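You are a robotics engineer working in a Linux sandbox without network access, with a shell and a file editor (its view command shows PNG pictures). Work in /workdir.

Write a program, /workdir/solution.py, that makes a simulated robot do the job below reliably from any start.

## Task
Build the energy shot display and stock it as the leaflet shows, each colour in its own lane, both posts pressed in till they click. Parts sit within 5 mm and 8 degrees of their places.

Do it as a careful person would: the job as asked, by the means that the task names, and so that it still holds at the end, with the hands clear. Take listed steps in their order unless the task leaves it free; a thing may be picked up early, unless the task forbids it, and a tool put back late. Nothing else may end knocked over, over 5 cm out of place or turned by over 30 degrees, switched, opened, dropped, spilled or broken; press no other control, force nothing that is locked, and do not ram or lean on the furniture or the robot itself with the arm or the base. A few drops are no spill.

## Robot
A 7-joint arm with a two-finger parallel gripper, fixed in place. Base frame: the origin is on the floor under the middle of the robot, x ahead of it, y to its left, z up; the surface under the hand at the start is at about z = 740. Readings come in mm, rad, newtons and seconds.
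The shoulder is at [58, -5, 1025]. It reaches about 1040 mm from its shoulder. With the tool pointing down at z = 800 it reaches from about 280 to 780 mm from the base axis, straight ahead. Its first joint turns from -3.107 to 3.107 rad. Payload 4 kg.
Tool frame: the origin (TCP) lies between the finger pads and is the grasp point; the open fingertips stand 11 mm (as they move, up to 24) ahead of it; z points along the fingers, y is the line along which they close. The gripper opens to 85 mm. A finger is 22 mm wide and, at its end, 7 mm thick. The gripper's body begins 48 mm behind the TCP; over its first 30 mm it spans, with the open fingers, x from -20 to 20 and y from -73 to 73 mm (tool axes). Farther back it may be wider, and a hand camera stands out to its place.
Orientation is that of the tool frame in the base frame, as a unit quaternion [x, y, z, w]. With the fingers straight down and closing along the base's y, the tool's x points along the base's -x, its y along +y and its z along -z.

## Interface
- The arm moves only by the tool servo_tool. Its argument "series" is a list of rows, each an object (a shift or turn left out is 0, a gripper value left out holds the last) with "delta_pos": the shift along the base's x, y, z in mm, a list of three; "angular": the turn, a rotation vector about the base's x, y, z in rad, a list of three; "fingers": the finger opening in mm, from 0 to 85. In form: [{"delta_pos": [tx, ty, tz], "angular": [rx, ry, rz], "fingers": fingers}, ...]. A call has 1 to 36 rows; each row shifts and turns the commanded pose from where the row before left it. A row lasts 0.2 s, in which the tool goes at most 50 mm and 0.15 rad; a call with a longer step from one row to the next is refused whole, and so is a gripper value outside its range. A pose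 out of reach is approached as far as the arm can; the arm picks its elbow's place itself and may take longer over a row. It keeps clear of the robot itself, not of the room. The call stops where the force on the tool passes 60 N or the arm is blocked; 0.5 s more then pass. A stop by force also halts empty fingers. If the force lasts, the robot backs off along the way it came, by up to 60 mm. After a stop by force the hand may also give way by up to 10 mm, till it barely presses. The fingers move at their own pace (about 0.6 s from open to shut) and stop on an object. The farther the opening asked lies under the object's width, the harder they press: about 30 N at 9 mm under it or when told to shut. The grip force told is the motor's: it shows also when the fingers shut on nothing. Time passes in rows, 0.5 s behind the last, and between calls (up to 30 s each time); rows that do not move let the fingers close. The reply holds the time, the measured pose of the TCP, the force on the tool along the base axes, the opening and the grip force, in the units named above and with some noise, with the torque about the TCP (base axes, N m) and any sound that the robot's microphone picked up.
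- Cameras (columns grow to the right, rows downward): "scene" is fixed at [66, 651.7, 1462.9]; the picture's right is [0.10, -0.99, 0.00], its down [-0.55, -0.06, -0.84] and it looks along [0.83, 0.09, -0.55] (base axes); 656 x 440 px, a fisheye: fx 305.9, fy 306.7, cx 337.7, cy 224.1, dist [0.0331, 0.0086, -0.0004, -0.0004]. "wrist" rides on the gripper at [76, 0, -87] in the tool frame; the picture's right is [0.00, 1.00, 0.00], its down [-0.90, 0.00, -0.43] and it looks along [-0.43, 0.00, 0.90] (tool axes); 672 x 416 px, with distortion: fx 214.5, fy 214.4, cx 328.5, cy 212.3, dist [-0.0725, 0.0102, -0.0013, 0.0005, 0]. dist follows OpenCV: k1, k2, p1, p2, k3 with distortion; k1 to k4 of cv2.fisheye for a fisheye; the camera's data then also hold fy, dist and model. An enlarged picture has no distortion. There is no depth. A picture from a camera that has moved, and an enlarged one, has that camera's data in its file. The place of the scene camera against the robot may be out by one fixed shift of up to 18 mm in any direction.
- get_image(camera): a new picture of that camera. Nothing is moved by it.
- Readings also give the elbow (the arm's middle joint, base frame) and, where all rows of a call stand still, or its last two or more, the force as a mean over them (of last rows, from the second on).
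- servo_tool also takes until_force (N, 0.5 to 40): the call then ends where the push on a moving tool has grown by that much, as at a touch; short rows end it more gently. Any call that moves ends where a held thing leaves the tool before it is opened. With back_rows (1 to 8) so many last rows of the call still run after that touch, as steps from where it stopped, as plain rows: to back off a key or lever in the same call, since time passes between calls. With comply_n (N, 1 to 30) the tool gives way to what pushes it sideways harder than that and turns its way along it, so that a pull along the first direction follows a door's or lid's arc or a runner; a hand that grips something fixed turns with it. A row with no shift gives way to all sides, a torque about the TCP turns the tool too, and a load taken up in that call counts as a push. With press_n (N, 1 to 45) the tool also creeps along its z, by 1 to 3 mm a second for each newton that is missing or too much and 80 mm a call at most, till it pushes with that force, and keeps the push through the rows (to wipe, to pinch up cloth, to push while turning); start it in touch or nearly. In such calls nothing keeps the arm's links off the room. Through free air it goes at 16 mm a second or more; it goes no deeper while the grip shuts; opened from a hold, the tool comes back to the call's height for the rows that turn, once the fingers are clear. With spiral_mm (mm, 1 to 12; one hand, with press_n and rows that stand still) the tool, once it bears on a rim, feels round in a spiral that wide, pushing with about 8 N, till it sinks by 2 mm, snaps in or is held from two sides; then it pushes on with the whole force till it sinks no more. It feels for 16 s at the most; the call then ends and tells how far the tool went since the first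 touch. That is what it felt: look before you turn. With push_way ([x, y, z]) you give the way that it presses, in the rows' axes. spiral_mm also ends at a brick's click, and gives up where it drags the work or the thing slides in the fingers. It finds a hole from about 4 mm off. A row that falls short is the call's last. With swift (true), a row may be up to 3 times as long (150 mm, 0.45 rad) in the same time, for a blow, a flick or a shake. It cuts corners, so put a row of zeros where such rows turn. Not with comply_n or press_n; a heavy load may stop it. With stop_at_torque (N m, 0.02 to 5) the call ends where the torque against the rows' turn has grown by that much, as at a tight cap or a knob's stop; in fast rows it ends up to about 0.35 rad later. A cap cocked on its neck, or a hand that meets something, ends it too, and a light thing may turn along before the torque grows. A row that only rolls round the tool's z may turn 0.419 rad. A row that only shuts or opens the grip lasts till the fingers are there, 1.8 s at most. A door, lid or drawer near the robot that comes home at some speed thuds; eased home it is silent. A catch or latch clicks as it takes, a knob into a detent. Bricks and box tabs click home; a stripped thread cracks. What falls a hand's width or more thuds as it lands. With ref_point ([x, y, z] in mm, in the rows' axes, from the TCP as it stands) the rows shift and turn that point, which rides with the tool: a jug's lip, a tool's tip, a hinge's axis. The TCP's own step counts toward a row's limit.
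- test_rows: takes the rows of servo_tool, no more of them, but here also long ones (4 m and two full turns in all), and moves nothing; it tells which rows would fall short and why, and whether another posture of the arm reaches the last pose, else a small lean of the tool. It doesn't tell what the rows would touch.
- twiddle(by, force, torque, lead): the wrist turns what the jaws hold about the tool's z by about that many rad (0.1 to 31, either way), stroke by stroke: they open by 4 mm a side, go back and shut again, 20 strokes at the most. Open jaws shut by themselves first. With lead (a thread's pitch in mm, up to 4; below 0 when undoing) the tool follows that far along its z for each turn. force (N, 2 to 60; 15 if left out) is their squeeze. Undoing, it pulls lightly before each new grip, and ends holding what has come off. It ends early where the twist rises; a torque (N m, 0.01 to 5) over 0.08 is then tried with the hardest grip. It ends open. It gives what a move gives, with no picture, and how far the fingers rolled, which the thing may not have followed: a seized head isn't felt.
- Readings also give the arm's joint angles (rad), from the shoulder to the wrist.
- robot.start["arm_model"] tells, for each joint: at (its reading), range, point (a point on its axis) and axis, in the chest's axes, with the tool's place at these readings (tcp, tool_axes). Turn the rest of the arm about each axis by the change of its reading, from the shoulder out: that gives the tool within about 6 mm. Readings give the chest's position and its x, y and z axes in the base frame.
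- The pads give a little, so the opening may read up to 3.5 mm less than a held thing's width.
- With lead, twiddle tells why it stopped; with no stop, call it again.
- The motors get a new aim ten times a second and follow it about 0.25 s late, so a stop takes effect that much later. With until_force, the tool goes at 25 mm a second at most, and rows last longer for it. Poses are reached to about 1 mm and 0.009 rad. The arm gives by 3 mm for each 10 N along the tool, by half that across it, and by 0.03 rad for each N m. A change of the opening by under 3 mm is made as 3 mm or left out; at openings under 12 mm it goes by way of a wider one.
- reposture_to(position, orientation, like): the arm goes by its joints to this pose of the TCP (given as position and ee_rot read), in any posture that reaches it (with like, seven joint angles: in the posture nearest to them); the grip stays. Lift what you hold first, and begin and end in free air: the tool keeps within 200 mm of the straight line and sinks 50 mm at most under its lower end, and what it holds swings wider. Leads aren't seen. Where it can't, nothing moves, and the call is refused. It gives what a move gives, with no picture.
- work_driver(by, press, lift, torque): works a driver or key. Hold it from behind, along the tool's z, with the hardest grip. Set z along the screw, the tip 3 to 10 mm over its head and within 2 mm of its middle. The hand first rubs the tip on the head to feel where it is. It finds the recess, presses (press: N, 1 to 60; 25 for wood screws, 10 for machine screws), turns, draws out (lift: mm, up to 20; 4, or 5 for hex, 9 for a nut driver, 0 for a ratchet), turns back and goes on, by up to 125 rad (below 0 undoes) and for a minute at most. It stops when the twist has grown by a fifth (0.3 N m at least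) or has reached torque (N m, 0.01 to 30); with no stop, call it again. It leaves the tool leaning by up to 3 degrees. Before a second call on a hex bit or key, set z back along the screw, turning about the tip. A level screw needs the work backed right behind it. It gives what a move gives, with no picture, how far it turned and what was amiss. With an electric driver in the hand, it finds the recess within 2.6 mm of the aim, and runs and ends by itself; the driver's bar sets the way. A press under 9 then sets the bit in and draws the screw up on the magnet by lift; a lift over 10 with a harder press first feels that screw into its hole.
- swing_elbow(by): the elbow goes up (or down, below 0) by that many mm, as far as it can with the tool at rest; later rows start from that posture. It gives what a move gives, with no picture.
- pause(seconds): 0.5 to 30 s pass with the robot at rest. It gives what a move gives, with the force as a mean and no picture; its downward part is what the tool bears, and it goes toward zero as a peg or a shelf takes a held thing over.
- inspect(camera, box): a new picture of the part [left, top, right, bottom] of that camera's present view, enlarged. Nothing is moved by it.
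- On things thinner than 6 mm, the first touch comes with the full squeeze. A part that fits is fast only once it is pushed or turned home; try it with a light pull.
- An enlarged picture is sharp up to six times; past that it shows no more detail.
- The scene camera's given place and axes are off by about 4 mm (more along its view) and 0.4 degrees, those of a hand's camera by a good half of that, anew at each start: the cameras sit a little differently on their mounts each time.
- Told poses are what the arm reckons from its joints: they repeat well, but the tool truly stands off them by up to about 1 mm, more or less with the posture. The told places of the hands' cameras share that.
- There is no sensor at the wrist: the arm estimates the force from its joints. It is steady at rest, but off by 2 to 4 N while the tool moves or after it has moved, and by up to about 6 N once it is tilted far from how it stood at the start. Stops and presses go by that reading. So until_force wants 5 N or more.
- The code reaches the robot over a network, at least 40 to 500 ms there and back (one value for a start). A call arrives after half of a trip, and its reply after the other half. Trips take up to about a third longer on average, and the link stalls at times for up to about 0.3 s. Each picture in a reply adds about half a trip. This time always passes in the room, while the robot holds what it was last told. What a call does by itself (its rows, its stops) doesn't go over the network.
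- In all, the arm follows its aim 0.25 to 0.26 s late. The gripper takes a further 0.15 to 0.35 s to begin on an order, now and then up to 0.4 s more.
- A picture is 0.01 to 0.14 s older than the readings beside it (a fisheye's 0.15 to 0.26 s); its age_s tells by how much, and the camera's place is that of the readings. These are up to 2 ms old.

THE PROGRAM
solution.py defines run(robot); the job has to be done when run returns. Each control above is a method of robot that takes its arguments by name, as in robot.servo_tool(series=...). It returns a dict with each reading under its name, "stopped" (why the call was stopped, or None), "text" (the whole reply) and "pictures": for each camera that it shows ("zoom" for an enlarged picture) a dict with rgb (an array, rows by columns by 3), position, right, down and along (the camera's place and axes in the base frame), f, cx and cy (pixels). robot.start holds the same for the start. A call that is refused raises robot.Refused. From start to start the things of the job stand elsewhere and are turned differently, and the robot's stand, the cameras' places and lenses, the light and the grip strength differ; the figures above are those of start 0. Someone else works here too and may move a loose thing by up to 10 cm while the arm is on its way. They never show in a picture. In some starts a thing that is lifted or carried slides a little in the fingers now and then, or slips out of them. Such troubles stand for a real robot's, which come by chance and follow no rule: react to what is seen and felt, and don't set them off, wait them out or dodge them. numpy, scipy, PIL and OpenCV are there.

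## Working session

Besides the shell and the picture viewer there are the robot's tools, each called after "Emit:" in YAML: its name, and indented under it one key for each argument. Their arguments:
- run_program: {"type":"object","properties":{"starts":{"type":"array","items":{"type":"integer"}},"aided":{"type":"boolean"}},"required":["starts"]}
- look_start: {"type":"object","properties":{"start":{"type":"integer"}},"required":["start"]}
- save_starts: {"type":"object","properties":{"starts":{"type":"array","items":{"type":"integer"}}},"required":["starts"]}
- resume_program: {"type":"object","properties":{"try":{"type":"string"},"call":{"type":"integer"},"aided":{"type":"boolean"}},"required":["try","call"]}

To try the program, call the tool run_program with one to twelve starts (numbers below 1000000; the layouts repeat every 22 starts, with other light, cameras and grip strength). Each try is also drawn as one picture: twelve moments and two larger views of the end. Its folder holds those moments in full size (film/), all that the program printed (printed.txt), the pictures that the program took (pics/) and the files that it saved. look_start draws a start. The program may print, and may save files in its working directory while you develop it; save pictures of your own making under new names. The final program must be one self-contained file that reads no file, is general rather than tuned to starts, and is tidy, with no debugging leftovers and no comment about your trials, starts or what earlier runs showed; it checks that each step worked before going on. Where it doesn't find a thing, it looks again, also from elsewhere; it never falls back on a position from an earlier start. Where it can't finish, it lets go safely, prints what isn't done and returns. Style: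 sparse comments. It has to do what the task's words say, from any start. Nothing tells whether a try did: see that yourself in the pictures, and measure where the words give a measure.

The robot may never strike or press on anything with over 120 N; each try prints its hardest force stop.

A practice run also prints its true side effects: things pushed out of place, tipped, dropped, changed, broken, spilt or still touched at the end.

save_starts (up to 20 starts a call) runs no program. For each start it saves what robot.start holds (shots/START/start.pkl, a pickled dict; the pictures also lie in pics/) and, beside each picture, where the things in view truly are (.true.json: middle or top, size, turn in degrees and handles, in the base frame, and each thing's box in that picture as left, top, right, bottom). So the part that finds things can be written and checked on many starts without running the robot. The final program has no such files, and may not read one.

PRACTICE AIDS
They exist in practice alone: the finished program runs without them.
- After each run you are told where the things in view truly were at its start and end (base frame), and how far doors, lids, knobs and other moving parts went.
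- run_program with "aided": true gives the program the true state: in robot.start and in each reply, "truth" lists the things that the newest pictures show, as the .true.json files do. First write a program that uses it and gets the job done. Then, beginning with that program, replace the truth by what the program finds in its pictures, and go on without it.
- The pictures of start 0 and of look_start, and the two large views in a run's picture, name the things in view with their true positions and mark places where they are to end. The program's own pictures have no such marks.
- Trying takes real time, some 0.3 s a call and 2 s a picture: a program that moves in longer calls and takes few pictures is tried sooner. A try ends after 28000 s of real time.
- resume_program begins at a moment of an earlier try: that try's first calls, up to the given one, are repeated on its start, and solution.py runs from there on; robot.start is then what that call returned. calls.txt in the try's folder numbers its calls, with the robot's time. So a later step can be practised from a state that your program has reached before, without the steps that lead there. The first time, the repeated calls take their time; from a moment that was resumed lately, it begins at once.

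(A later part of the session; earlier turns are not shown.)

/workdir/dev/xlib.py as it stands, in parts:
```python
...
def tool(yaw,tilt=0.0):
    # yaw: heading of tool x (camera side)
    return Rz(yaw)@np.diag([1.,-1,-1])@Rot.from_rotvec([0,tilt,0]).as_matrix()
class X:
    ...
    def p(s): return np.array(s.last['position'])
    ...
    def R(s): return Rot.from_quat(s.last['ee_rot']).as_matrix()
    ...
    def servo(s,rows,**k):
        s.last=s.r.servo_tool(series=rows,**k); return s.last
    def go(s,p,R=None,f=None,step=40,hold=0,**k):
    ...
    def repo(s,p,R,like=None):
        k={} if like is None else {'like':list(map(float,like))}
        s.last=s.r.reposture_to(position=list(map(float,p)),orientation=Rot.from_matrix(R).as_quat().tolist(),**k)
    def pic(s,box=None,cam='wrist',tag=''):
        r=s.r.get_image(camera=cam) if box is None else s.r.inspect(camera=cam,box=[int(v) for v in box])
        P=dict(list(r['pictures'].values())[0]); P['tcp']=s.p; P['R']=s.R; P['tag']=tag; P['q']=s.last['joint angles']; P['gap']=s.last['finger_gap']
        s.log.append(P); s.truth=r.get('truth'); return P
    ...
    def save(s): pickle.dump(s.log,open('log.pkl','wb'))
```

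Emit:
run_program:
  starts: [0]
  aided: true

```text
start 0: the program ran to its end; ended at 70 s after 58 calls; force stops 0; side effects: none; picture: runs/003_start0/film.png
truly, at the start (base frame, mm): display foot middle [493.0, 165.0, 754.0], turned -91.0 degrees; lane divider middle [443.0, 554.0, 773.0], turned -6.0 degrees; lane divider middle [438.0, 504.0, 773.0], turned -6.0 degrees; lane divider middle [433.0, 455.0, 773.0], turned -6.0 degrees; lane divider middle [428.0, 405.0, 773.0], turned -6.0 degrees; yellow panel middle [550.0, 468.0, 786.0], turned -96.0 degrees; header sign middle [326.0, 149.0, 765.0], turned 98.0 degrees; orange price tag middle [291.0, 494.0, 770.0], turned -96.0 degrees; orange shot bottle middle [438.0, -329.0, 787.0], turned -22.0 degrees; orange shot bottle middle [334.0, -264.0, 787.0], turned 1.0 degrees; orange shot bottle middle [611.0, -347.0, 787.0], turned -1.0 degrees; green price tag middle [317.0, 403.0, 770.0], turned -96.0 degrees; green shot bottle middle [674.0, -100.0, 787.0], turned -159.0 degrees; green shot bottle middle [709.0, 104.0, 787.0], turned -75.0 degrees; green shot bottle middle [314.0, -201.0, 787.0], turned -2.0 degrees; purple price tag middle [335.0, 578.0, 770.0], turned -96.0 degrees
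truly, at the end (base frame, mm): display foot middle [493.0, 165.0, 754.0], turned -91.0 degrees; lane divider middle [443.0, 554.0, 773.0], turned -6.0 degrees; lane divider middle [438.0, 504.0, 773.0], turned -6.0 degrees; lane divider middle [433.0, 455.0, 773.0], turned -6.0 degrees; lane divider middle [428.0, 405.0, 773.0], turned -6.0 degrees; yellow panel middle [550.0, 468.0, 786.0], turned -96.0 degrees; header sign middle [326.0, 149.0, 765.0], turned 98.0 degrees; orange price tag middle [291.0, 494.0, 770.0], turned -96.0 degrees; orange shot bottle middle [438.0, -329.0, 787.0], turned -22.0 degrees; orange shot bottle middle [334.0, -264.0, 787.0], turned 1.0 degrees; orange shot bottle middle [611.0, -347.0, 787.0], turned -1.0 degrees; green price tag middle [317.0, 403.0, 770.0], turned -96.0 degrees; green shot bottle middle [674.0, -100.0, 787.0], turned -159.0 degrees; green shot bottle middle [709.0, 104.0, 787.0], turned -75.0 degrees; green shot bottle middle [314.0, -201.0, 787.0], turned -2.0 degrees; purple price tag middle [335.0, 578.0, 770.0], turned -96.0 degrees
073, 1.3, -0.103] {}
  err [ 0.1 -0.2  0.8] [-0.006  0.004  0.   ] None
 t 10.7 [463.1, 164.8, 898.8] F [-1.7, 1.1, 0.6] g 85.2 0.1 q [0.257, 0.469, -0.178, 1.772, 0.098, 0.904, -0.476] {}
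  err [ 0.2 -0.2 -0.5] [ 0.004 -0.006  0.   ] None
  err [ 0.2 -0.3 -0.7] [-0.0071  0.0014 -0.0008] None
 t 16.8 [493.2, 134.7, 897.3] F [-1.7, 2.2, 0.6] g 85.2 0.0 q [-0.082, 0.571, -0.571, 1.7, 0.354, 0.972, 0.953] {}
  err [0.3 0.4 0.1] [ 0.0028  0.0028 -0.0022] None
  err [-0.3 -0.3 -0.5] [ 0.0005  0.004  -0.0011] None
 t 21.6 [521.8, 157.5, 897.5] F [0.0, 1.5, 0.2] g 85.2 0.1 q [-0.185, 0.742, -0.883, 1.571, 0.618, 1.126, 2.058] {}
  err [ 0.2 -0.6  0.8] [ 0.0013 -0.0062  0.0009] None
  err [ 0.3  0.9 -0.6] [-0.     -0.0057  0.002 ] None
 t 26.6 [493.3, 135.9, 897.4] F [1.6, 1.6, 0.3] g 85.2 0.1 q [-0.063, 0.572, -0.55, 1.689, 0.344, 0.984, 0.956] {}
  err [ 0.  -0.3 -0.4] [-0.0014  0.0042  0.002 ] None
  err [-0.1 -0.1 -0.7] [-0.006  0.    -0.004] None
 t 30.6 [462.9, 164.9, 897.3] F [-0.2, -1.3, 0.1] g 85.2 0.1 q [0.279, 0.469, -0.145, 1.772, 0.077, 0.904, -0.454] {}
  err [0.  0.  0.9] [0.004 0.002 0.004] None
  err [ 0.   0.4 -0.4] [-0.0085  0.0028  0.0008] None
 t 34.6 [493.0, 195.4, 897.6] F [-1.6, 0.6, 0.7] g 85.2 0.1 q [0.592, 0.543, 0.265, 1.646, -0.173, 0.972, -1.836] {}
  err [ 0.1 -0.6  0.2] [ 0.0014  0.0014 -0.002 ] None
  err [-0.7 -0.9  0.3] [ 0.004  0.008 -0.006] None
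  err [-0.8  0.3 -0.5] [ 0.    -0.008  0.004] None
  err [0.2 0.1 0.2] [-0.0019 -0.0005 -0.003 ] None
  err [ 1.1 -0.6  0.7] [0.    0.006 0.002] None
 t 47.0 [371.1, 479.4, 860.7] F [0.2, 1.4, 0.2] g 85.2 0.0 q [0.955, 0.784, -0.077, 1.299, 0.068, 1.059, -1.045] {}
  err [-0.5 -0.5 -1.4] [ 0.002 -0.002  0.   ] None
 t 49.6 [579.5, 469.5, 898.6] F [-1.5, 0.1, 0.8] g 85.2 0.2 q [0.724, 1.171, -0.056, 0.34, 0.052, 1.634, -0.744] {}
  err [-0.2  0.9 -0.4] [0.0043 0.0013 0.007 ] None
  err [ 0.4 -0.1  0.4] [ 0.      0.     -0.0056] None
 t 57.1 [260.4, 479.9, 830.4] F [0.5, 0.4, 0.1] g 85.2 0.0 q [0.749, 0.869, -0.764, 1.522, 0.667, 1.025, 1.356] {}
  err [-0.1  0.4  0. ] [ 0.      0.     -0.0036] None
 t 60.5 [459.9, 480.4, 860.0] F [-0.5, 1.3, 1.3] g 85.2 0.1 q [0.583, 1.028, -0.757, 1.014, 0.654, 1.312, 1.815] {}
  err [-1.   0.4  0. ] [-0.003  -0.0055  0.0055] None
  err [ 0.9  1.1 -0.1] [ 0.0016  0.0042 -0.0015] None
  err [-0.2 -1.2 -0.6] [-0.0028  0.0001 -0.0015] None
 t 69.1 [499.8, -101.2, 979.4] F [-0.1, 2.5, 0.3] g 85.2 0.1 q [-0.478, 0.426, -0.363, 1.569, 0.157, 1.176, 1.585] {}
```

```bash
cd /workdir; cat > dev/mont.py <<'EOF'
import sys,pickle,cv2,numpy as np
def mont(ims,cols,out,scale=1):
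    ims=[cv2.resize(i,(int(672*scale),int(416*scale)),interpolation=cv2.INTER_AREA) for i in ims]
    while len(ims)%cols: ims.append(np.zeros_like(ims[0]))
    cv2.imwrite(out,np.vstack([np.hstack(ims[k:k+cols]) for k in range(0,len(ims),cols)])[:,:,::-1])
if __name__=='__main__':
    L=pickle.load(open(sys.argv[1]+'/log.pkl','rb'))
    idx=[int(a) for a in sys.argv[2].split(',')]
    ims=[]
    for i in idx:
        a=L[i]['rgb'].copy(); cv2.putText(a,f"{i} {L[i]['tag']}",(5,15),0,0.5,(255,255,0),1); ims.append(a)
    mont(ims,int(sys.argv[3]) if len(sys.argv)>3 else 2,'v/m.png',float(sys.argv[4]) if len(sys.argv)>4 else 1)
EOF
ls runs/003_start0; python3 -c "
import pickle
L=pickle.load(open('runs/003_start0/log.pkl','rb'))
print([(i,p['tag'],p['f']) for i,p in enumerate(L)])"; python3 dev/mont.py runs/003_start0 0,1,20,21,22,23,24,25
```

```text
calls.txt
film
film.png
log.pkl
pics
printed.txt
solution.py
[(0, 'foot0.0', 214.5), (1, 'footz', 521.5), (2, 'footz', 519.2), (3, 'footz', 490.7), (4, 'footz', 488.5), (5, 'foot1.6', 214.5), (6, 'footz', 523.5), (7, 'footz', 483.0), (8, 'footz', 525.5), (9, 'footz', 485.5), (10, 'foot2.9', 214.5), (11, 'footz', 498.2), (12, 'footz', 485.3), (13, 'footz', 523.8), (14, 'footz', 517.2), (15, 'foot-1.6', 214.5), (16, 'footz', 485.8), (17, 'footz', 525.2), (18, 'footz', 483.3), (19, 'footz', 523.8), (20, 'hdr_back', 214.5), (21, '', 390.2), (22, 'tags_back', 214.5), (23, '', 612.2), (24, 'panel_back', 214.5), (25, 'rack_side', 214.5), (26, 'tags_front', 214.5), (27, '', 792.6), (28, '', 743.0), (29, 'panel_front', 214.5), (30, '', 388.6), (31, 'posts_far', 214.5), (32, 'posts', 214.5), (33, '', 391.1)]
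```

View /workdir/v/m.png

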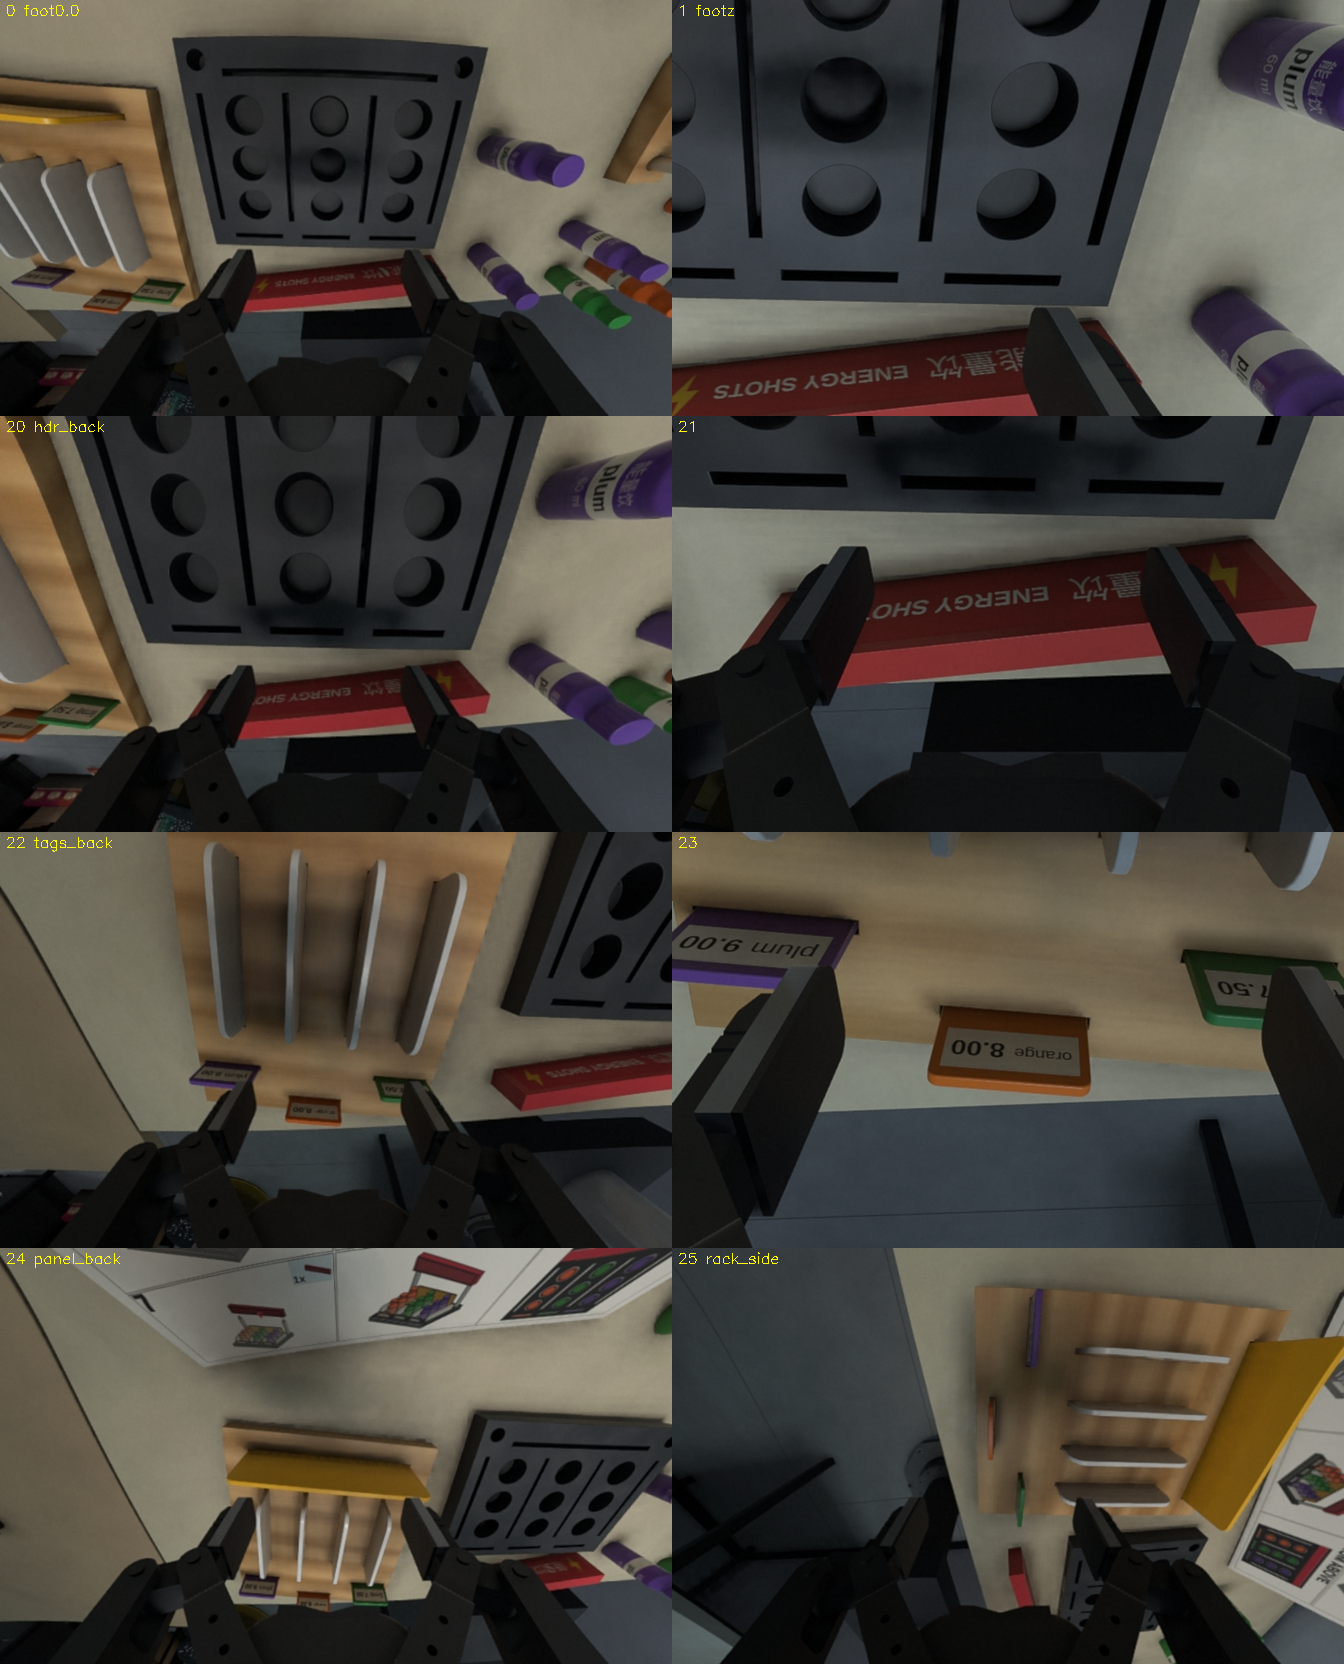

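```bash
cd /workdir; python3 dev/mont.py runs/003_start0 26,27,29,31,32,33
```

```text
(no output)
```

View /workdir/v/m.png

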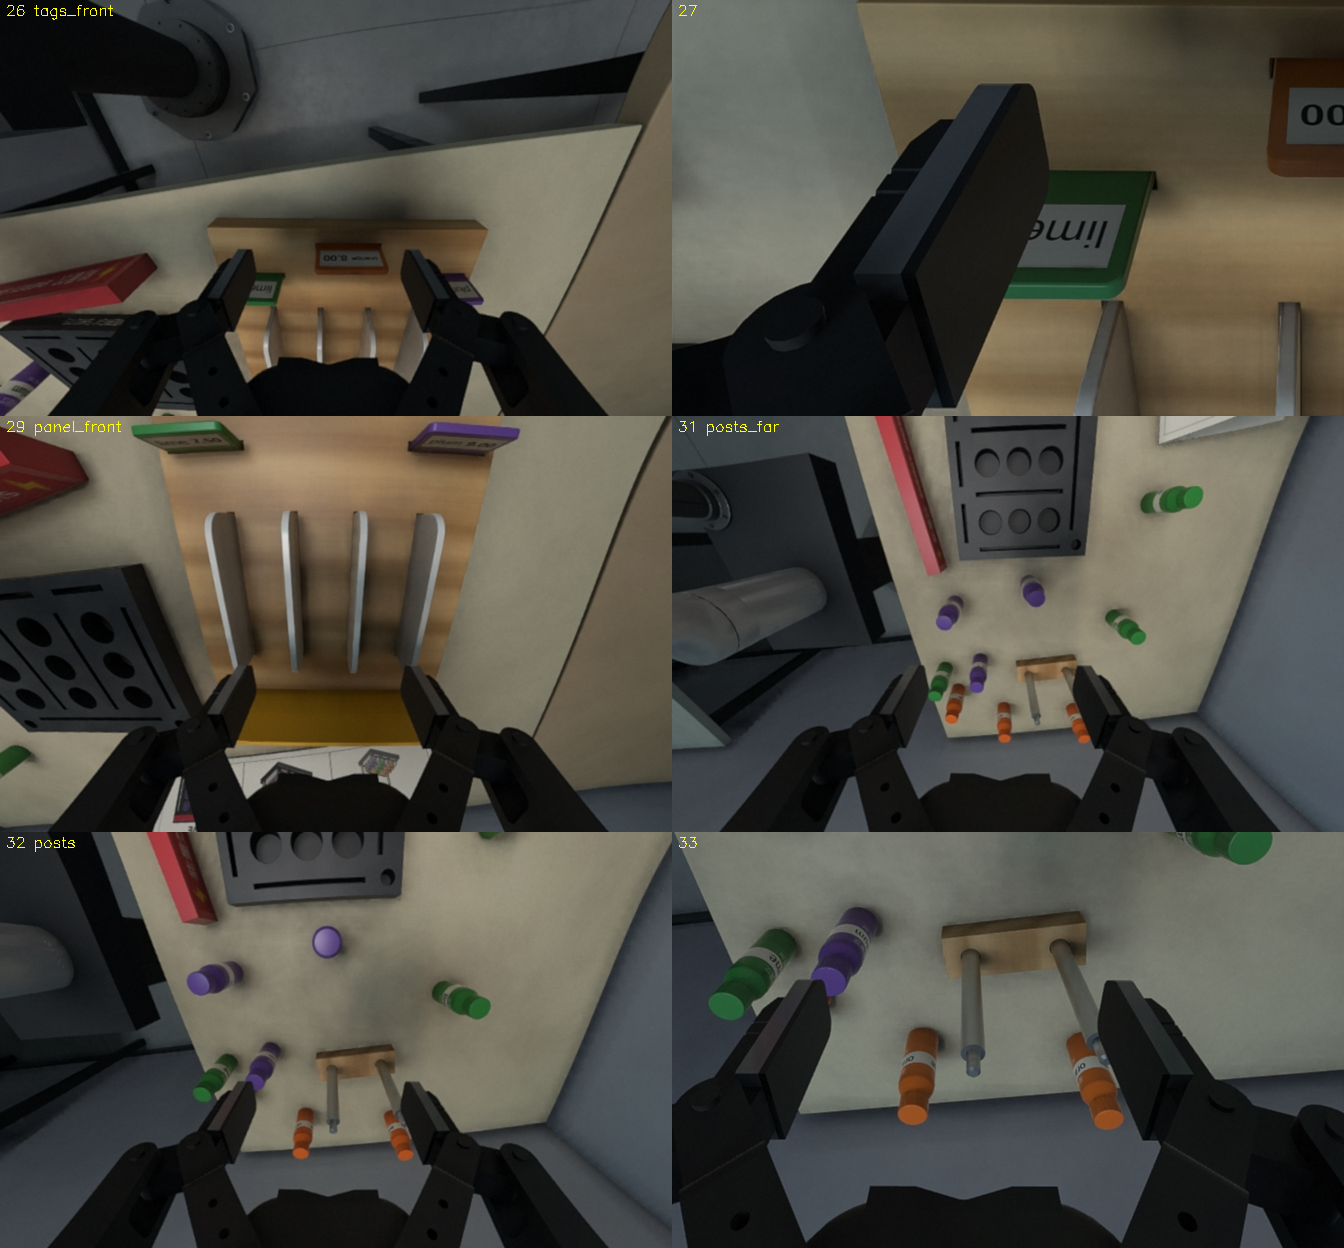

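View /workdir/runs/003_start0/film.png

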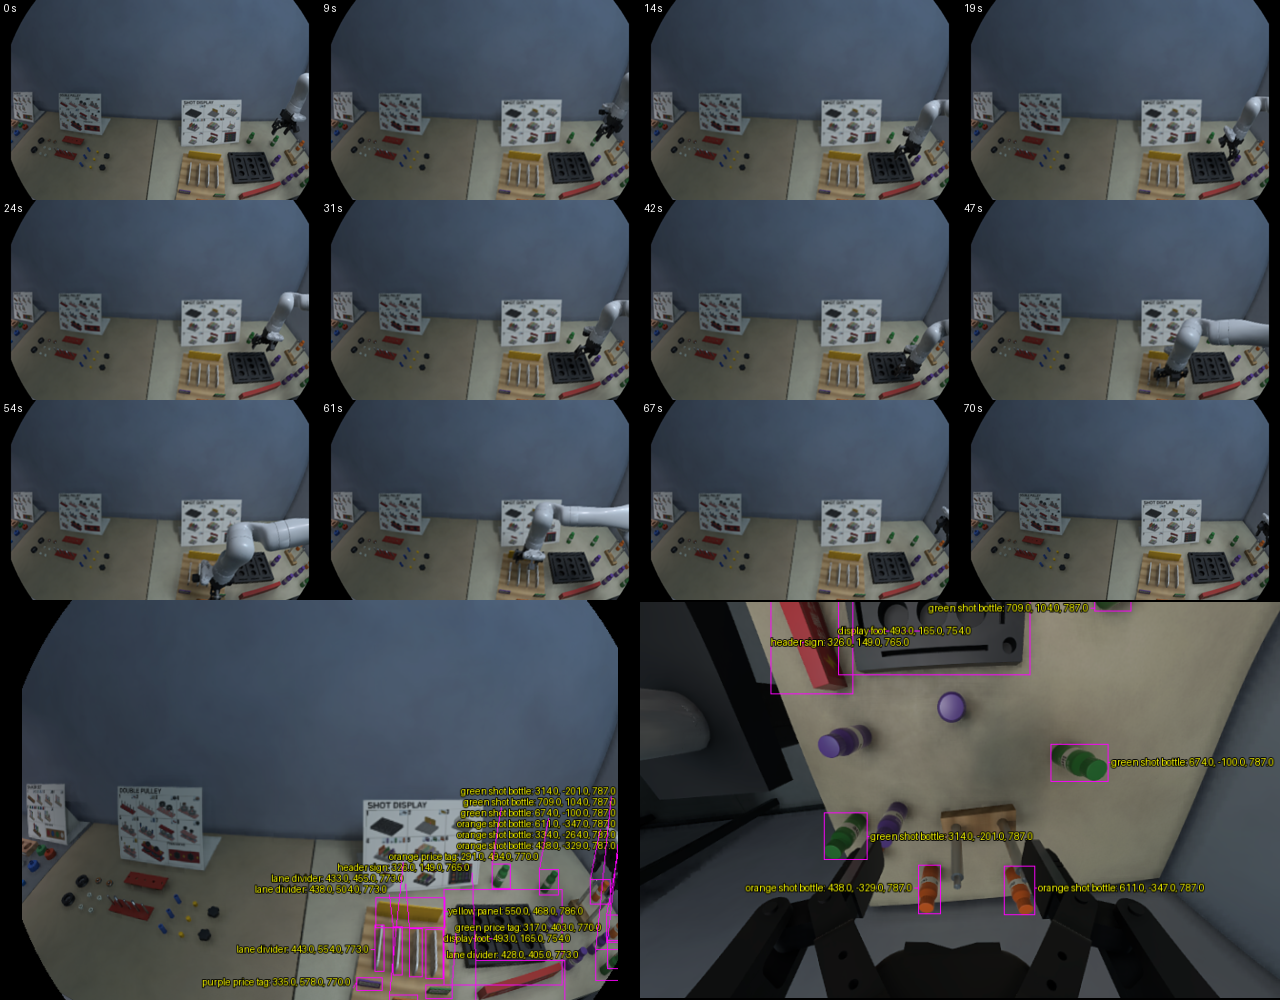

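```bash
cd /workdir; cat > dev/cam0.py <<'EOF'
import numpy as np,cv2,pickle
def proj(P,W):
    W=np.asarray(W,float); C=np.array([P['right'],P['down'],P['along']]); v=(W-P['position'])@C.T
    x=v[...,0]/v[...,2]; y=v[...,1]/v[...,2]
    if P.get('model')=='radial':
        k1,k2,p1,p2,k3=P['dist']; r=x*x+y*y; g=1+k1*r+k2*r*r+k3*r**3
        x,y=x*g+2*p1*x*y+p2*(r+2*x*x),y*g+p1*(r+2*y*y)+2*p2*x*y
    elif P.get('model')=='fisheye':
        k=P['dist']; r=np.hypot(v[...,0],v[...,1]); t=np.arctan2(r,v[...,2]); td=t*(1+k[0]*t**2+k[1]*t**4+k[2]*t**6+k[3]*t**8)
        x,y=v[...,0]/r*td,v[...,1]/r*td
    return np.stack([P['f']*x+P['cx'],P.get('fy',P['f'])*y+P['cy']],-1)
def ray(P,uv):
    uv=np.asarray(uv,float).reshape(-1,1,2); K=np.array([[P['f'],0,P['cx']],[0,P.get('fy',P['f']),P['cy']],[0,0,1]])
    if P.get('model')=='fisheye': n=cv2.fisheye.undistortPoints(uv,K,np.array(P['dist'],float))
    else: n=cv2.undistortPointsIter(uv,K,np.array(P.get('dist',np.zeros(5)),float),None,None,(3,50,1e-9))
    n=n.reshape(-1,2); return np.c_[n,np.ones(len(n))]@np.array([P['right'],P['down'],P['along']])
def onz(P,uv,z):
    d=ray(P,uv); return P['position']+d*((z-P['position'][2])/d[:,2])[:,None]
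def tri(obs):
    A=np.zeros((3,3));b=np.zeros(3)
    for P,uv in obs:
        d=ray(P,uv)[0];d/=np.linalg.norm(d);M=np.eye(3)-np.outer(d,d);A+=M;b+=M@P['position']
    return np.linalg.solve(A,b)
def plane(P,o,ex,ey,xr,yr,s):
    X,Y=np.meshgrid(np.arange(xr[0],xr[1],1/s),np.arange(yr[1],yr[0],-1/s))
    W=np.array(o,float)+X[...,None]*np.array(ex)+Y[...,None]*np.array(ey)
    m=proj(P,W).astype(np.float32)
    return cv2.remap(P['rgb'],m[...,0],m[...,1],cv2.INTER_CUBIC)
def grid(im,xr,yr,s,d=20):
    im=im.copy()
    for x in range(int(np.ceil(xr[0]/d))*d,xr[1],d):
        u=int((x-xr[0])*s); im[::6,u]=(255,255,0); cv2.putText(im,str(x),(u+1,10),0,0.35,(255,0,0))
    for y in range(int(np.ceil(yr[0]/d))*d+d,yr[1],d):
        v=int((yr[1]-y)*s); im[v,::6]=(255,255,0); cv2.putText(im,str(y),(0,v-2),0,0.35,(255,0,0))
    return im
EOF
python3 -c "
import sys;sys.path.insert(0,'dev')
from cam0 import *
L=pickle.load(open('runs/003_start0/log.pkl','rb'))
a=np.radians(-91);ex=[np.cos(a),np.sin(a),0];ey=[-np.sin(a),np.cos(a),0]
S=0;N=0
for i in (1,2,3,4):
    im=plane(L[i],[493,165,768],ex,ey,(-150,150),(-120,120),4).astype(float); m=cv2.erode((im.sum(2)>0).astype(np.uint8),np.ones((9,9)))[...,None]; S=S+im*m;N=N+m
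im=np.clip(S/np.maximum(N,1)*2,0,255).astype(np.uint8)
cv2.imwrite('v/m.png',grid(im,(-150,150),(-120,120),4)[:,:,::-1])
for P in L[::6]:
    C=np.array([P['right'],P['down'],P['along']]).T
    print(np.round(P['R'].T@(P['position']-P['tcp']),2),np.round(P['R'].T@C,4).ravel())
"
```

```text
[ 74.98   0.35 -87.45] [-2.000e-04 -9.032e-01 -4.293e-01  1.000e+00 -7.000e-04  9.000e-04
 -1.100e-03 -4.293e-01  9.032e-01]
[ 75.55   0.45 -87.01] [ 5.000e-04 -9.024e-01 -4.309e-01  1.000e+00 -1.000e-04  1.000e-03
 -9.000e-04 -4.309e-01  9.024e-01]
[ 75.29   0.63 -86.87] [-1.000e-04 -9.020e-01 -4.317e-01  1.000e+00  6.000e-04 -1.300e-03
  1.400e-03 -4.318e-01  9.021e-01]
[ 75.42   0.69 -86.79] [-2.000e-04 -9.030e-01 -4.297e-01  1.000e+00 -2.000e-04 -3.000e-04
  3.000e-04 -4.297e-01  9.030e-01]
[ 75.22   0.48 -87.95] [ 1.100e-03 -9.034e-01 -4.291e-01  1.000e+00  6.000e-04  1.500e-03
 -1.200e-03 -4.291e-01  9.034e-01]
[ 75.37   0.12 -87.1 ] [ 1.400e-03 -9.023e-01 -4.311e-01  1.000e+00  1.600e-03 -2.000e-04
  9.000e-04 -4.312e-01  9.023e-01]
```

View /workdir/v/m.png

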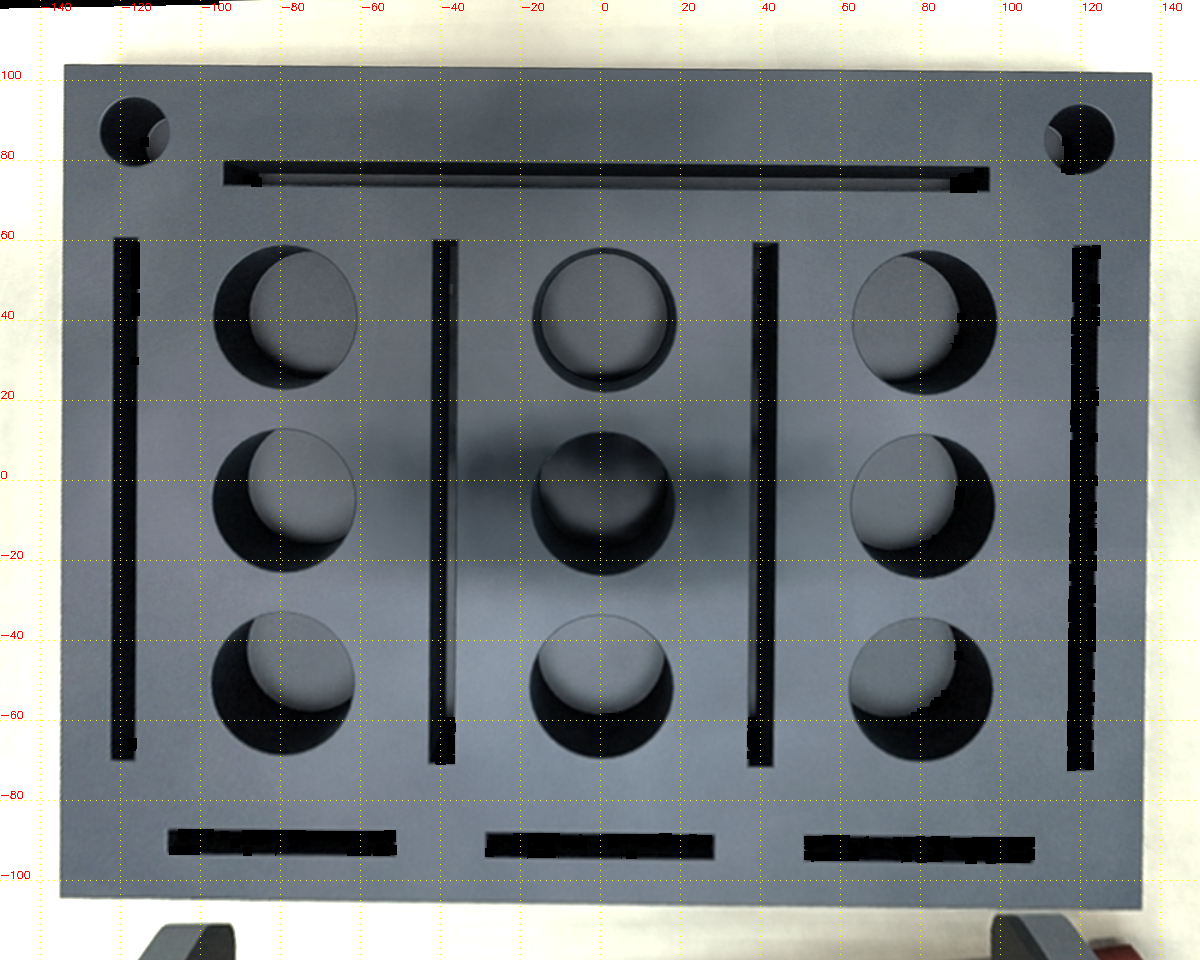

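```bash
cd /workdir
cat dev/xlib.py > solution.py; cat >> solution.py <<'EOF'
def run(robot):
    x=X(robot)
    x.repo([480,100,1030],tool(0.2),[0.2,0.6,0,1.4,0,1.2,0])
    c=np.array([480,100,1030.]); C=tool(0.2)
    def rep(t): print(t,x.last['clock'],np.round(x.p-c,1),np.round(1000*Rot.from_matrix(x.R@C.T).as_rotvec()),x.last['force'])
    rep('repo')
    for i in range(3): x.last=robot.pause(seconds=0.5); rep('pause')
    def mv(d,n=1,hold=0,w=(0,0,0),**k):
        nonlocal c,C
        d=np.array(d,float); w=np.array(w,float)
        x.servo([{'delta_pos':(d/n).tolist(),'angular':(w/n).tolist()}]*n+[{}]*hold,**k); c=c+d; C=Rot.from_rotvec(w).as_matrix()@C; rep('mv %s %d %d'%(d,n,hold))
    mv([0,60,-150],5)
    for i in range(6): x.last=robot.pause(seconds=0.5); rep('pause')
    x.last=robot.pause(seconds=5); rep('pause5')
    for i in range(4): mv([0,0,0])
    for i in range(6): mv([0.3,0,0])
    for i in range(6): mv([0,-0.3,0],1,4)
    for i in range(3): mv([0,0,-5],4,2)
    for i in range(3): mv([0,0,-5],4,0,until_force=8)
    for i in range(3): mv([0,0,0],1,2,w=[0.004,0,0])
    mv([50,50,20],4,6); mv([-50,50,0],4,6); mv([-50,-50,0],4,6); mv([50,-50,-20],4,6)
    for i in range(3): x.last=robot.pause(seconds=1); rep('pause')
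EOF
```

```text
(no output)
```

Emit:
run_program:
  starts: [0]
  aided: true

```text
start 0: the program ran to its end; ended at 75 s after 44 calls; force stops 0; side effects: none; picture: runs/004_start0/film.png
truly, at the start (base frame, mm): display foot middle [493.0, 165.0, 754.0], turned -91.0 degrees; lane divider middle [443.0, 554.0, 773.0], turned -6.0 degrees; lane divider middle [438.0, 504.0, 773.0], turned -6.0 degrees; lane divider middle [433.0, 455.0, 773.0], turned -6.0 degrees; lane divider middle [428.0, 405.0, 773.0], turned -6.0 degrees; yellow panel middle [550.0, 468.0, 786.0], turned -96.0 degrees; header sign middle [326.0, 149.0, 765.0], turned 98.0 degrees; orange price tag middle [291.0, 494.0, 770.0], turned -96.0 degrees; orange shot bottle middle [438.0, -329.0, 787.0], turned -22.0 degrees; orange shot bottle middle [334.0, -264.0, 787.0], turned 1.0 degrees; orange shot bottle middle [611.0, -347.0, 787.0], turned -1.0 degrees; green price tag middle [317.0, 403.0, 770.0], turned -96.0 degrees; green shot bottle middle [674.0, -100.0, 787.0], turned -159.0 degrees; green shot bottle middle [709.0, 104.0, 787.0], turned -75.0 degrees; green shot bottle middle [314.0, -201.0, 787.0], turned -2.0 degrees; purple price tag middle [335.0, 578.0, 770.0], turned -96.0 degrees
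truly, at the end (base frame, mm): display foot middle [493.0, 165.0, 754.0], turned -91.0 degrees; lane divider middle [443.0, 554.0, 773.0], turned -6.0 degrees; lane divider middle [438.0, 504.0, 773.0], turned -6.0 degrees; lane divider middle [433.0, 455.0, 773.0], turned -6.0 degrees; lane divider middle [428.0, 405.0, 773.0], turned -6.0 degrees; yellow panel middle [550.0, 468.0, 786.0], turned -96.0 degrees; header sign middle [326.0, 149.0, 765.0], turned 98.0 degrees; orange price tag middle [291.0, 494.0, 770.0], turned -96.0 degrees; orange shot bottle middle [438.0, -329.0, 787.0], turned -22.0 degrees; orange shot bottle middle [334.0, -264.0, 787.0], turned 1.0 degrees; orange shot bottle middle [611.0, -347.0, 787.0], turned -1.0 degrees; green price tag middle [317.0, 403.0, 770.0], turned -96.0 degrees; green shot bottle middle [674.0, -100.0, 787.0], turned -159.0 degrees; green shot bottle middle [709.0, 104.0, 787.0], turned -75.0 degrees; green shot bottle middle [314.0, -201.0, 787.0], turned -2.0 degrees; purple price tag middle [335.0, 578.0, 770.0], turned -96.0 degrees
 -0.9, 1.1]
pause 19.8 [ 0.   0.2 -0.2] [ 2. -2.  0.] [-0.4, -0.9, 1.1]
pause 21.0 [ 0.   0.2 -0.2] [ 2. -2.  0.] [-0.4, -0.9, 1.1]
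pause5 26.7 [ 0.   0.1 -0.2] [ 2. -2.  0.] [-0.4, -0.9, 1.1]
mv [0. 0. 0.] 1 0 27.6 [ 0.   0.2 -0.2] [ 2. -2.  0.] [-0.4, -0.8, 1.1]
mv [0. 0. 0.] 1 0 28.4 [ 0.   0.2 -0.2] [ 2. -2.  0.] [-0.4, -0.8, 1.1]
mv [0. 0. 0.] 1 0 29.4 [ 0.   0.2 -0.2] [ 2. -2.  0.] [-0.4, -0.8, 1.1]
mv [0. 0. 0.] 1 0 30.2 [ 0.   0.2 -0.2] [ 2. -2.  0.] [-0.4, -0.8, 1.1]
mv [0.3 0.  0. ] 1 0 31.1 [-0.3  0.2 -0.2] [ 2. -2.  0.] [-0.4, -0.8, 1.1]
mv [0.3 0.  0. ] 1 0 32.1 [-0.6  0.2 -0.2] [ 2. -2.  0.] [-0.4, -0.8, 1.0]
mv [0.3 0.  0. ] 1 0 33.0 [0.1 0.1 0.1] [ 2. -2.  0.] [-1.1, -1.2, 1.3]
mv [0.3 0.  0. ] 1 0 33.9 [-0.2  0.1  0. ] [ 2. -2.  0.] [-1.1, -1.3, 1.3]
mv [0.3 0.  0. ] 1 0 34.7 [-0.5  0.1  0.1] [ 2. -2.  0.] [-1.1, -1.2, 1.3]
mv [0.3 0.  0. ] 1 0 35.6 [0.3 0.2 0. ] [ 2. -2.  0.] [-2.0, -1.4, 1.4]
mv [ 0.  -0.3  0. ] 1 4 37.3 [0.3 0.5 0. ] [ 2. -2.  0.] [-2.0, -1.4, 1.5]
mv [ 0.  -0.3  0. ] 1 4 39.0 [ 0.4 -0.1  0.1] [ 2. -2.  0.] [-1.7, -0.8, 0.9]
mv [ 0.  -0.3  0. ] 1 4 40.7 [0.3 0.2 0.1] [ 2. -2.  0.] [-1.7, -0.8, 0.9]
mv [ 0.  -0.3  0. ] 1 4 42.4 [0.3 0.5 0.1] [ 2. -2.  0.] [-1.7, -0.8, 1.0]
mv [ 0.  -0.3  0. ] 1 4 44.0 [ 0.5 -0.2  0. ] [ 2. -2.  0.] [-1.5, -0.2, 0.8]
mv [ 0.  -0.3  0. ] 1 4 45.7 [0.4 0.1 0. ] [ 2. -2.  0.] [-1.5, -0.2, 0.8]
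mv [ 0.  0. -5.] 4 2 47.6 [-0.1  0.1 -0.2] [2. 0. 0.] [0.0, 0.5, 1.8]
mv [ 0.  0. -5.] 4 2 49.5 [0.1 0.4 0.2] [ 2. -2.  0.] [0.1, 0.4, 1.1]
mv [ 0.  0. -5.] 4 2 51.4 [-0.  -0.6  0.5] [ 2. -2.  0.] [-0.3, 0.7, 1.0]
mv [ 0.  0. -5.] 4 0 52.9 [ 0.2 -0.6  0.6] [2. 0. 0.] [0.5, 0.3, 0.1]
mv [ 0.  0. -5.] 4 0 54.3 [ 0.4 -0.3  1. ] [ 2. -2.  0.] [-1.2, -0.2, 0.0]
mv [ 0.  0. -5.] 4 0 55.8 [-0.1 -0.2  0.9] [2. 0. 0.] [0.8, 0.4, 0.2]
mv [0. 0. 0.] 1 2 57.1 [ 0.1 -0.1  1.2] [-2. -2.  0.] [0.8, 0.5, 0.2]
mv [0. 0. 0.] 1 2 58.4 [ 0.1 -0.2  1.2] [2. 1. 0.] [-0.4, 1.4, 0.5]
mv [0. 0. 0.] 1 2 59.7 [ 0.1 -0.2  1.2] [-2.  1.  0.] [-0.4, 1.3, 0.5]
mv [50. 50. 20.] 4 6 62.4 [-0.2 -0.3  1. ] [-2.  1.  0.] [-0.4, 0.6, 0.6]
mv [-50.  50.   0.] 4 6 65.0 [-0.3 -0.2  0.7] [-2.  1.  0.] [1.3, 1.5, 0.6]
mv [-50. -50.   0.] 4 6 67.7 [-0.4 -0.1  1.2] [-2.  1.  0.] [0.7, 2.3, -0.8]
mv [ 50. -50. -20.] 4 6 70.4 [ 0.3 -0.3  1.5] [-2.  1.  0.] [-0.9, 2.1, 0.3]
pause 72.0 [ 0.2 -0.3  1.4] [-2.  1.  0.] [-0.9, 2.2, 0.3]
pause 73.7 [ 0.3 -0.3  1.4] [-2.  1.  0.] [-0.9, 2.2, 0.3]
pause 75.4 [ 0.3 -0.3  1.4] [-2.  1.  0.] [-0.9, 2.2, 0.3]
```

```bash
cd /workdir; head -22 runs/004_start0/printed.txt
```

```text
repo 8.5 [ 0.4 -0.2  0. ] [ 2.  4. -2.] [0.3, 2.1, -0.3]
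pause 9.7 [ 0.4 -0.2  0. ] [2. 4. 0.] [0.3, 2.1, -0.3]
pause 10.9 [ 0.4 -0.2  0. ] [2. 4. 0.] [0.3, 2.1, -0.3]
pause 12.0 [ 0.4 -0.2  0. ] [2. 4. 0.] [0.2, 2.2, -0.3]
mv [   0.   60. -150.] 5 0 13.9 [-0.1  0.2 -0.6] [0. 0. 0.] [-0.3, -0.8, 1.2]
pause 15.0 [ 0.   0.2 -0.2] [ 2. -2.  0.] [-0.4, -0.9, 1.1]
pause 16.2 [ 0.   0.2 -0.3] [ 2. -2.  0.] [-0.4, -0.9, 1.1]
pause 17.4 [ 0.   0.2 -0.2] [ 2. -2.  0.] [-0.4, -0.9, 1.1]
pause 18.6 [ 0.   0.2 -0.2] [ 2. -2.  0.] [-0.4, -0.9, 1.1]
pause 19.8 [ 0.   0.2 -0.2] [ 2. -2.  0.] [-0.4, -0.9, 1.1]
pause 21.0 [ 0.   0.2 -0.2] [ 2. -2.  0.] [-0.4, -0.9, 1.1]
pause5 26.7 [ 0.   0.1 -0.2] [ 2. -2.  0.] [-0.4, -0.9, 1.1]
mv [0. 0. 0.] 1 0 27.6 [ 0.   0.2 -0.2] [ 2. -2.  0.] [-0.4, -0.8, 1.1]
mv [0. 0. 0.] 1 0 28.4 [ 0.   0.2 -0.2] [ 2. -2.  0.] [-0.4, -0.8, 1.1]
mv [0. 0. 0.] 1 0 29.4 [ 0.   0.2 -0.2] [ 2. -2.  0.] [-0.4, -0.8, 1.1]
mv [0. 0. 0.] 1 0 30.2 [ 0.   0.2 -0.2] [ 2. -2.  0.] [-0.4, -0.8, 1.1]
mv [0.3 0.  0. ] 1 0 31.1 [-0.3  0.2 -0.2] [ 2. -2.  0.] [-0.4, -0.8, 1.1]
mv [0.3 0.  0. ] 1 0 32.1 [-0.6  0.2 -0.2] [ 2. -2.  0.] [-0.4, -0.8, 1.0]
mv [0.3 0.  0. ] 1 0 33.0 [0.1 0.1 0.1] [ 2. -2.  0.] [-1.1, -1.2, 1.3]
mv [0.3 0.  0. ] 1 0 33.9 [-0.2  0.1  0. ] [ 2. -2.  0.] [-1.1, -1.3, 1.3]
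mv [0.3 0.  0. ] 1 0 34.7 [-0.5  0.1  0.1] [ 2. -2.  0.] [-1.1, -1.2, 1.3]
mv [0.3 0.  0. ] 1 0 35.6 [0.3 0.2 0. ] [ 2. -2.  0.] [-2.0, -1.4, 1.4]
```

```bash
cd /workdir
cat dev/xlib.py > solution.py; cat >> solution.py <<'EOF'
def run(robot):
    import cv2
    x=X(robot)
    S=robot.start['pictures']['scene']
    x.repo([480,0,1100],tool(0.0),[0.,0.6,0,1.4,0,1.2,0])
    T=np.array([480,0,1190.])
    def spx(w):
        v=np.array([S['right'],S['down'],S['along']])@(w-S['position'])
        return cv2.fisheye.distortPoints((v[:2]/v[2]).reshape(1,1,2),np.array([[S['f'],0,S['cx']],[0,S['fy'],S['cy']],[0,0,1]]),np.array(S['dist'])).ravel()
    def sz(w,h,tag):
        u,v=spx(w); x.pic([max(0,u-h),max(0,v-h),u+h,v+h],'scene',tag)
    d=S['position']-T; d/=np.linalg.norm(d)
    z=np.array([0,0,-1.]); z-=d*(z@d); z/=np.linalg.norm(z)
    R=np.array([-d,np.cross(z,-d),z]).T
    x.go(T,R,hold=2)
    sz(T+[0,0,90],110,'back')
    for f in (85,66,56,40,26,16,5):
        x.servo([{'fingers':f},{}]); sz(T+[0,0,30],55,'f%d'%f); x.pic(tag='w%d'%f); x.pic([180,200,480,400],tag='wz%d'%f); print(f,x.last['finger_gap'])
    R=np.array([np.cross(-d,z),-d,z]).T
    x.go(T,R,hold=2,f=40)
    sz(T+[0,0,90],110,'side'); sz(T+[0,0,30],70,'side')
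    R=np.array([d,np.cross(z,d),z]).T
    x.go(T,R,hold=2,f=85)
    sz(T+[0,0,90],110,'front')
    x.go([480,-100,1100],tool(0.0),hold=2); x.pic(tag='over')
    x.go([480,-300,1100],tool(0.0),hold=2); x.pic(tag='over')
    x.save()
EOF
```

```text
(no output)
```

Emit:
run_program:
  starts: [11]
  aided: true

```text
start 11: the program ran to its end; ended at 43 s after 40 calls; force stops 0; side effects: none; picture: runs/005_start11/film.png
truly, at the start (base frame, mm): display foot middle [497.0, -30.0, 744.0], turned -84.0 degrees; lane divider middle [483.0, 393.0, 763.0], turned 10.0 degrees; lane divider middle [492.0, 344.0, 763.0], turned 10.0 degrees; lane divider middle [501.0, 295.0, 763.0], turned 10.0 degrees; lane divider middle [510.0, 246.0, 763.0], turned 10.0 degrees; yellow panel middle [609.0, 340.0, 776.0], turned -80.0 degrees; header sign middle [325.0, -104.0, 755.0], turned -85.0 degrees; orange price tag middle [354.0, 293.0, 760.0], turned -80.0 degrees; orange shot bottle middle [653.0, -314.0, 777.0], turned 129.0 degrees; orange shot bottle middle [347.0, -400.0, 777.0], turned -97.0 degrees; orange shot bottle middle [525.0, -300.0, 777.0], turned -31.0 degrees; green price tag middle [404.0, 213.0, 760.0], turned -80.0 degrees; green shot bottle middle [545.0, -383.0, 777.0], turned -36.0 degrees; green shot bottle middle [493.0, -231.0, 777.0], turned 17.0 degrees; green shot bottle middle [604.0, -485.0, 777.0], turned 168.0 degrees; purple price tag middle [372.0, 386.0, 760.0], turned -80.0 degrees
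truly, at the end (base frame, mm): display foot middle [497.0, -30.0, 744.0], turned -84.0 degrees; lane divider middle [483.0, 393.0, 763.0], turned 10.0 degrees; lane divider middle [492.0, 344.0, 763.0], turned 10.0 degrees; lane divider middle [501.0, 295.0, 763.0], turned 10.0 degrees; lane divider middle [510.0, 246.0, 763.0], turned 10.0 degrees; yellow panel middle [609.0, 340.0, 776.0], turned -80.0 degrees; header sign middle [325.0, -104.0, 755.0], turned -85.0 degrees; orange price tag middle [354.0, 293.0, 760.0], turned -80.0 degrees; orange shot bottle middle [653.0, -314.0, 777.0], turned 129.0 degrees; orange shot bottle middle [347.0, -400.0, 777.0], turned -97.0 degrees; orange shot bottle middle [525.0, -300.0, 777.0], turned -31.0 degrees; green price tag middle [404.0, 213.0, 760.0], turned -80.0 degrees; green shot bottle middle [545.0, -383.0, 777.0], turned -36.0 degrees; green shot bottle middle [493.0, -231.0, 777.0], turned 17.0 degrees; green shot bottle middle [604.0, -485.0, 777.0], turned 168.0 degrees; purple price tag middle [372.0, 386.0, 760.0], turned -80.0 degrees
  err [0.2 0.2 0.4] [-0.0025 -0.002  -0.0043] None
85 85.2
66 66.4
56 56.4
40 40.4
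26 26.4
16 16.4
5 4.8
  err [ 0.  -0.3  0.3] [0.0009 0.0012 0.0034] None
  err [ 0.  -0.1  0. ] [0.0003 0.0006 0.0003] None
  err [-0.2  0.1  1. ] [-0.006  0.002 -0.002] None
  err [ 0.  -0.4 -1. ] [0.004 0.006 0.006] None
```

```bash
cd /workdir; python3 -c "
import sys;sys.path.insert(0,'dev')
from cam0 import *
L=pickle.load(open('runs/005_start11/log.pkl','rb'))
print([(i,p['tag']) for i,p in enumerate(L)])
def g(P,ax,xr,yr,s):
    im=plane(P,P['tcp'],P['R'][:,ax],-P['R'][:,2],xr,yr,s); im=(255*(im/255.)**0.5).astype(np.uint8); return grid(im,xr,yr,s)
B=[p for p in L if p['tag'] in('back','side','front')]
top=np.hstack([g(B[0],1,(-130,130),(-40,260),2),g(B[1],0,(-130,130),(-40,260),2),g(B[3],1,(-130,130),(-40,260),2)])
Fs=[p for p in L if p['tag'] in('f66','f40','f16')]
bot=np.hstack([g(p,1,(-40,90),(-30,100),4) for p in Fs])
cv2.imwrite('v/m.png',np.vstack([top,bot])[:,:,::-1])
"
```

```text
[(0, 'back'), (1, 'f85'), (2, 'w85'), (3, 'wz85'), (4, 'f66'), (5, 'w66'), (6, 'wz66'), (7, 'f56'), (8, 'w56'), (9, 'wz56'), (10, 'f40'), (11, 'w40'), (12, 'wz40'), (13, 'f26'), (14, 'w26'), (15, 'wz26'), (16, 'f16'), (17, 'w16'), (18, 'wz16'), (19, 'f5'), (20, 'w5'), (21, 'wz5'), (22, 'side'), (23, 'side'), (24, 'front'), (25, 'over'), (26, 'over')]
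```

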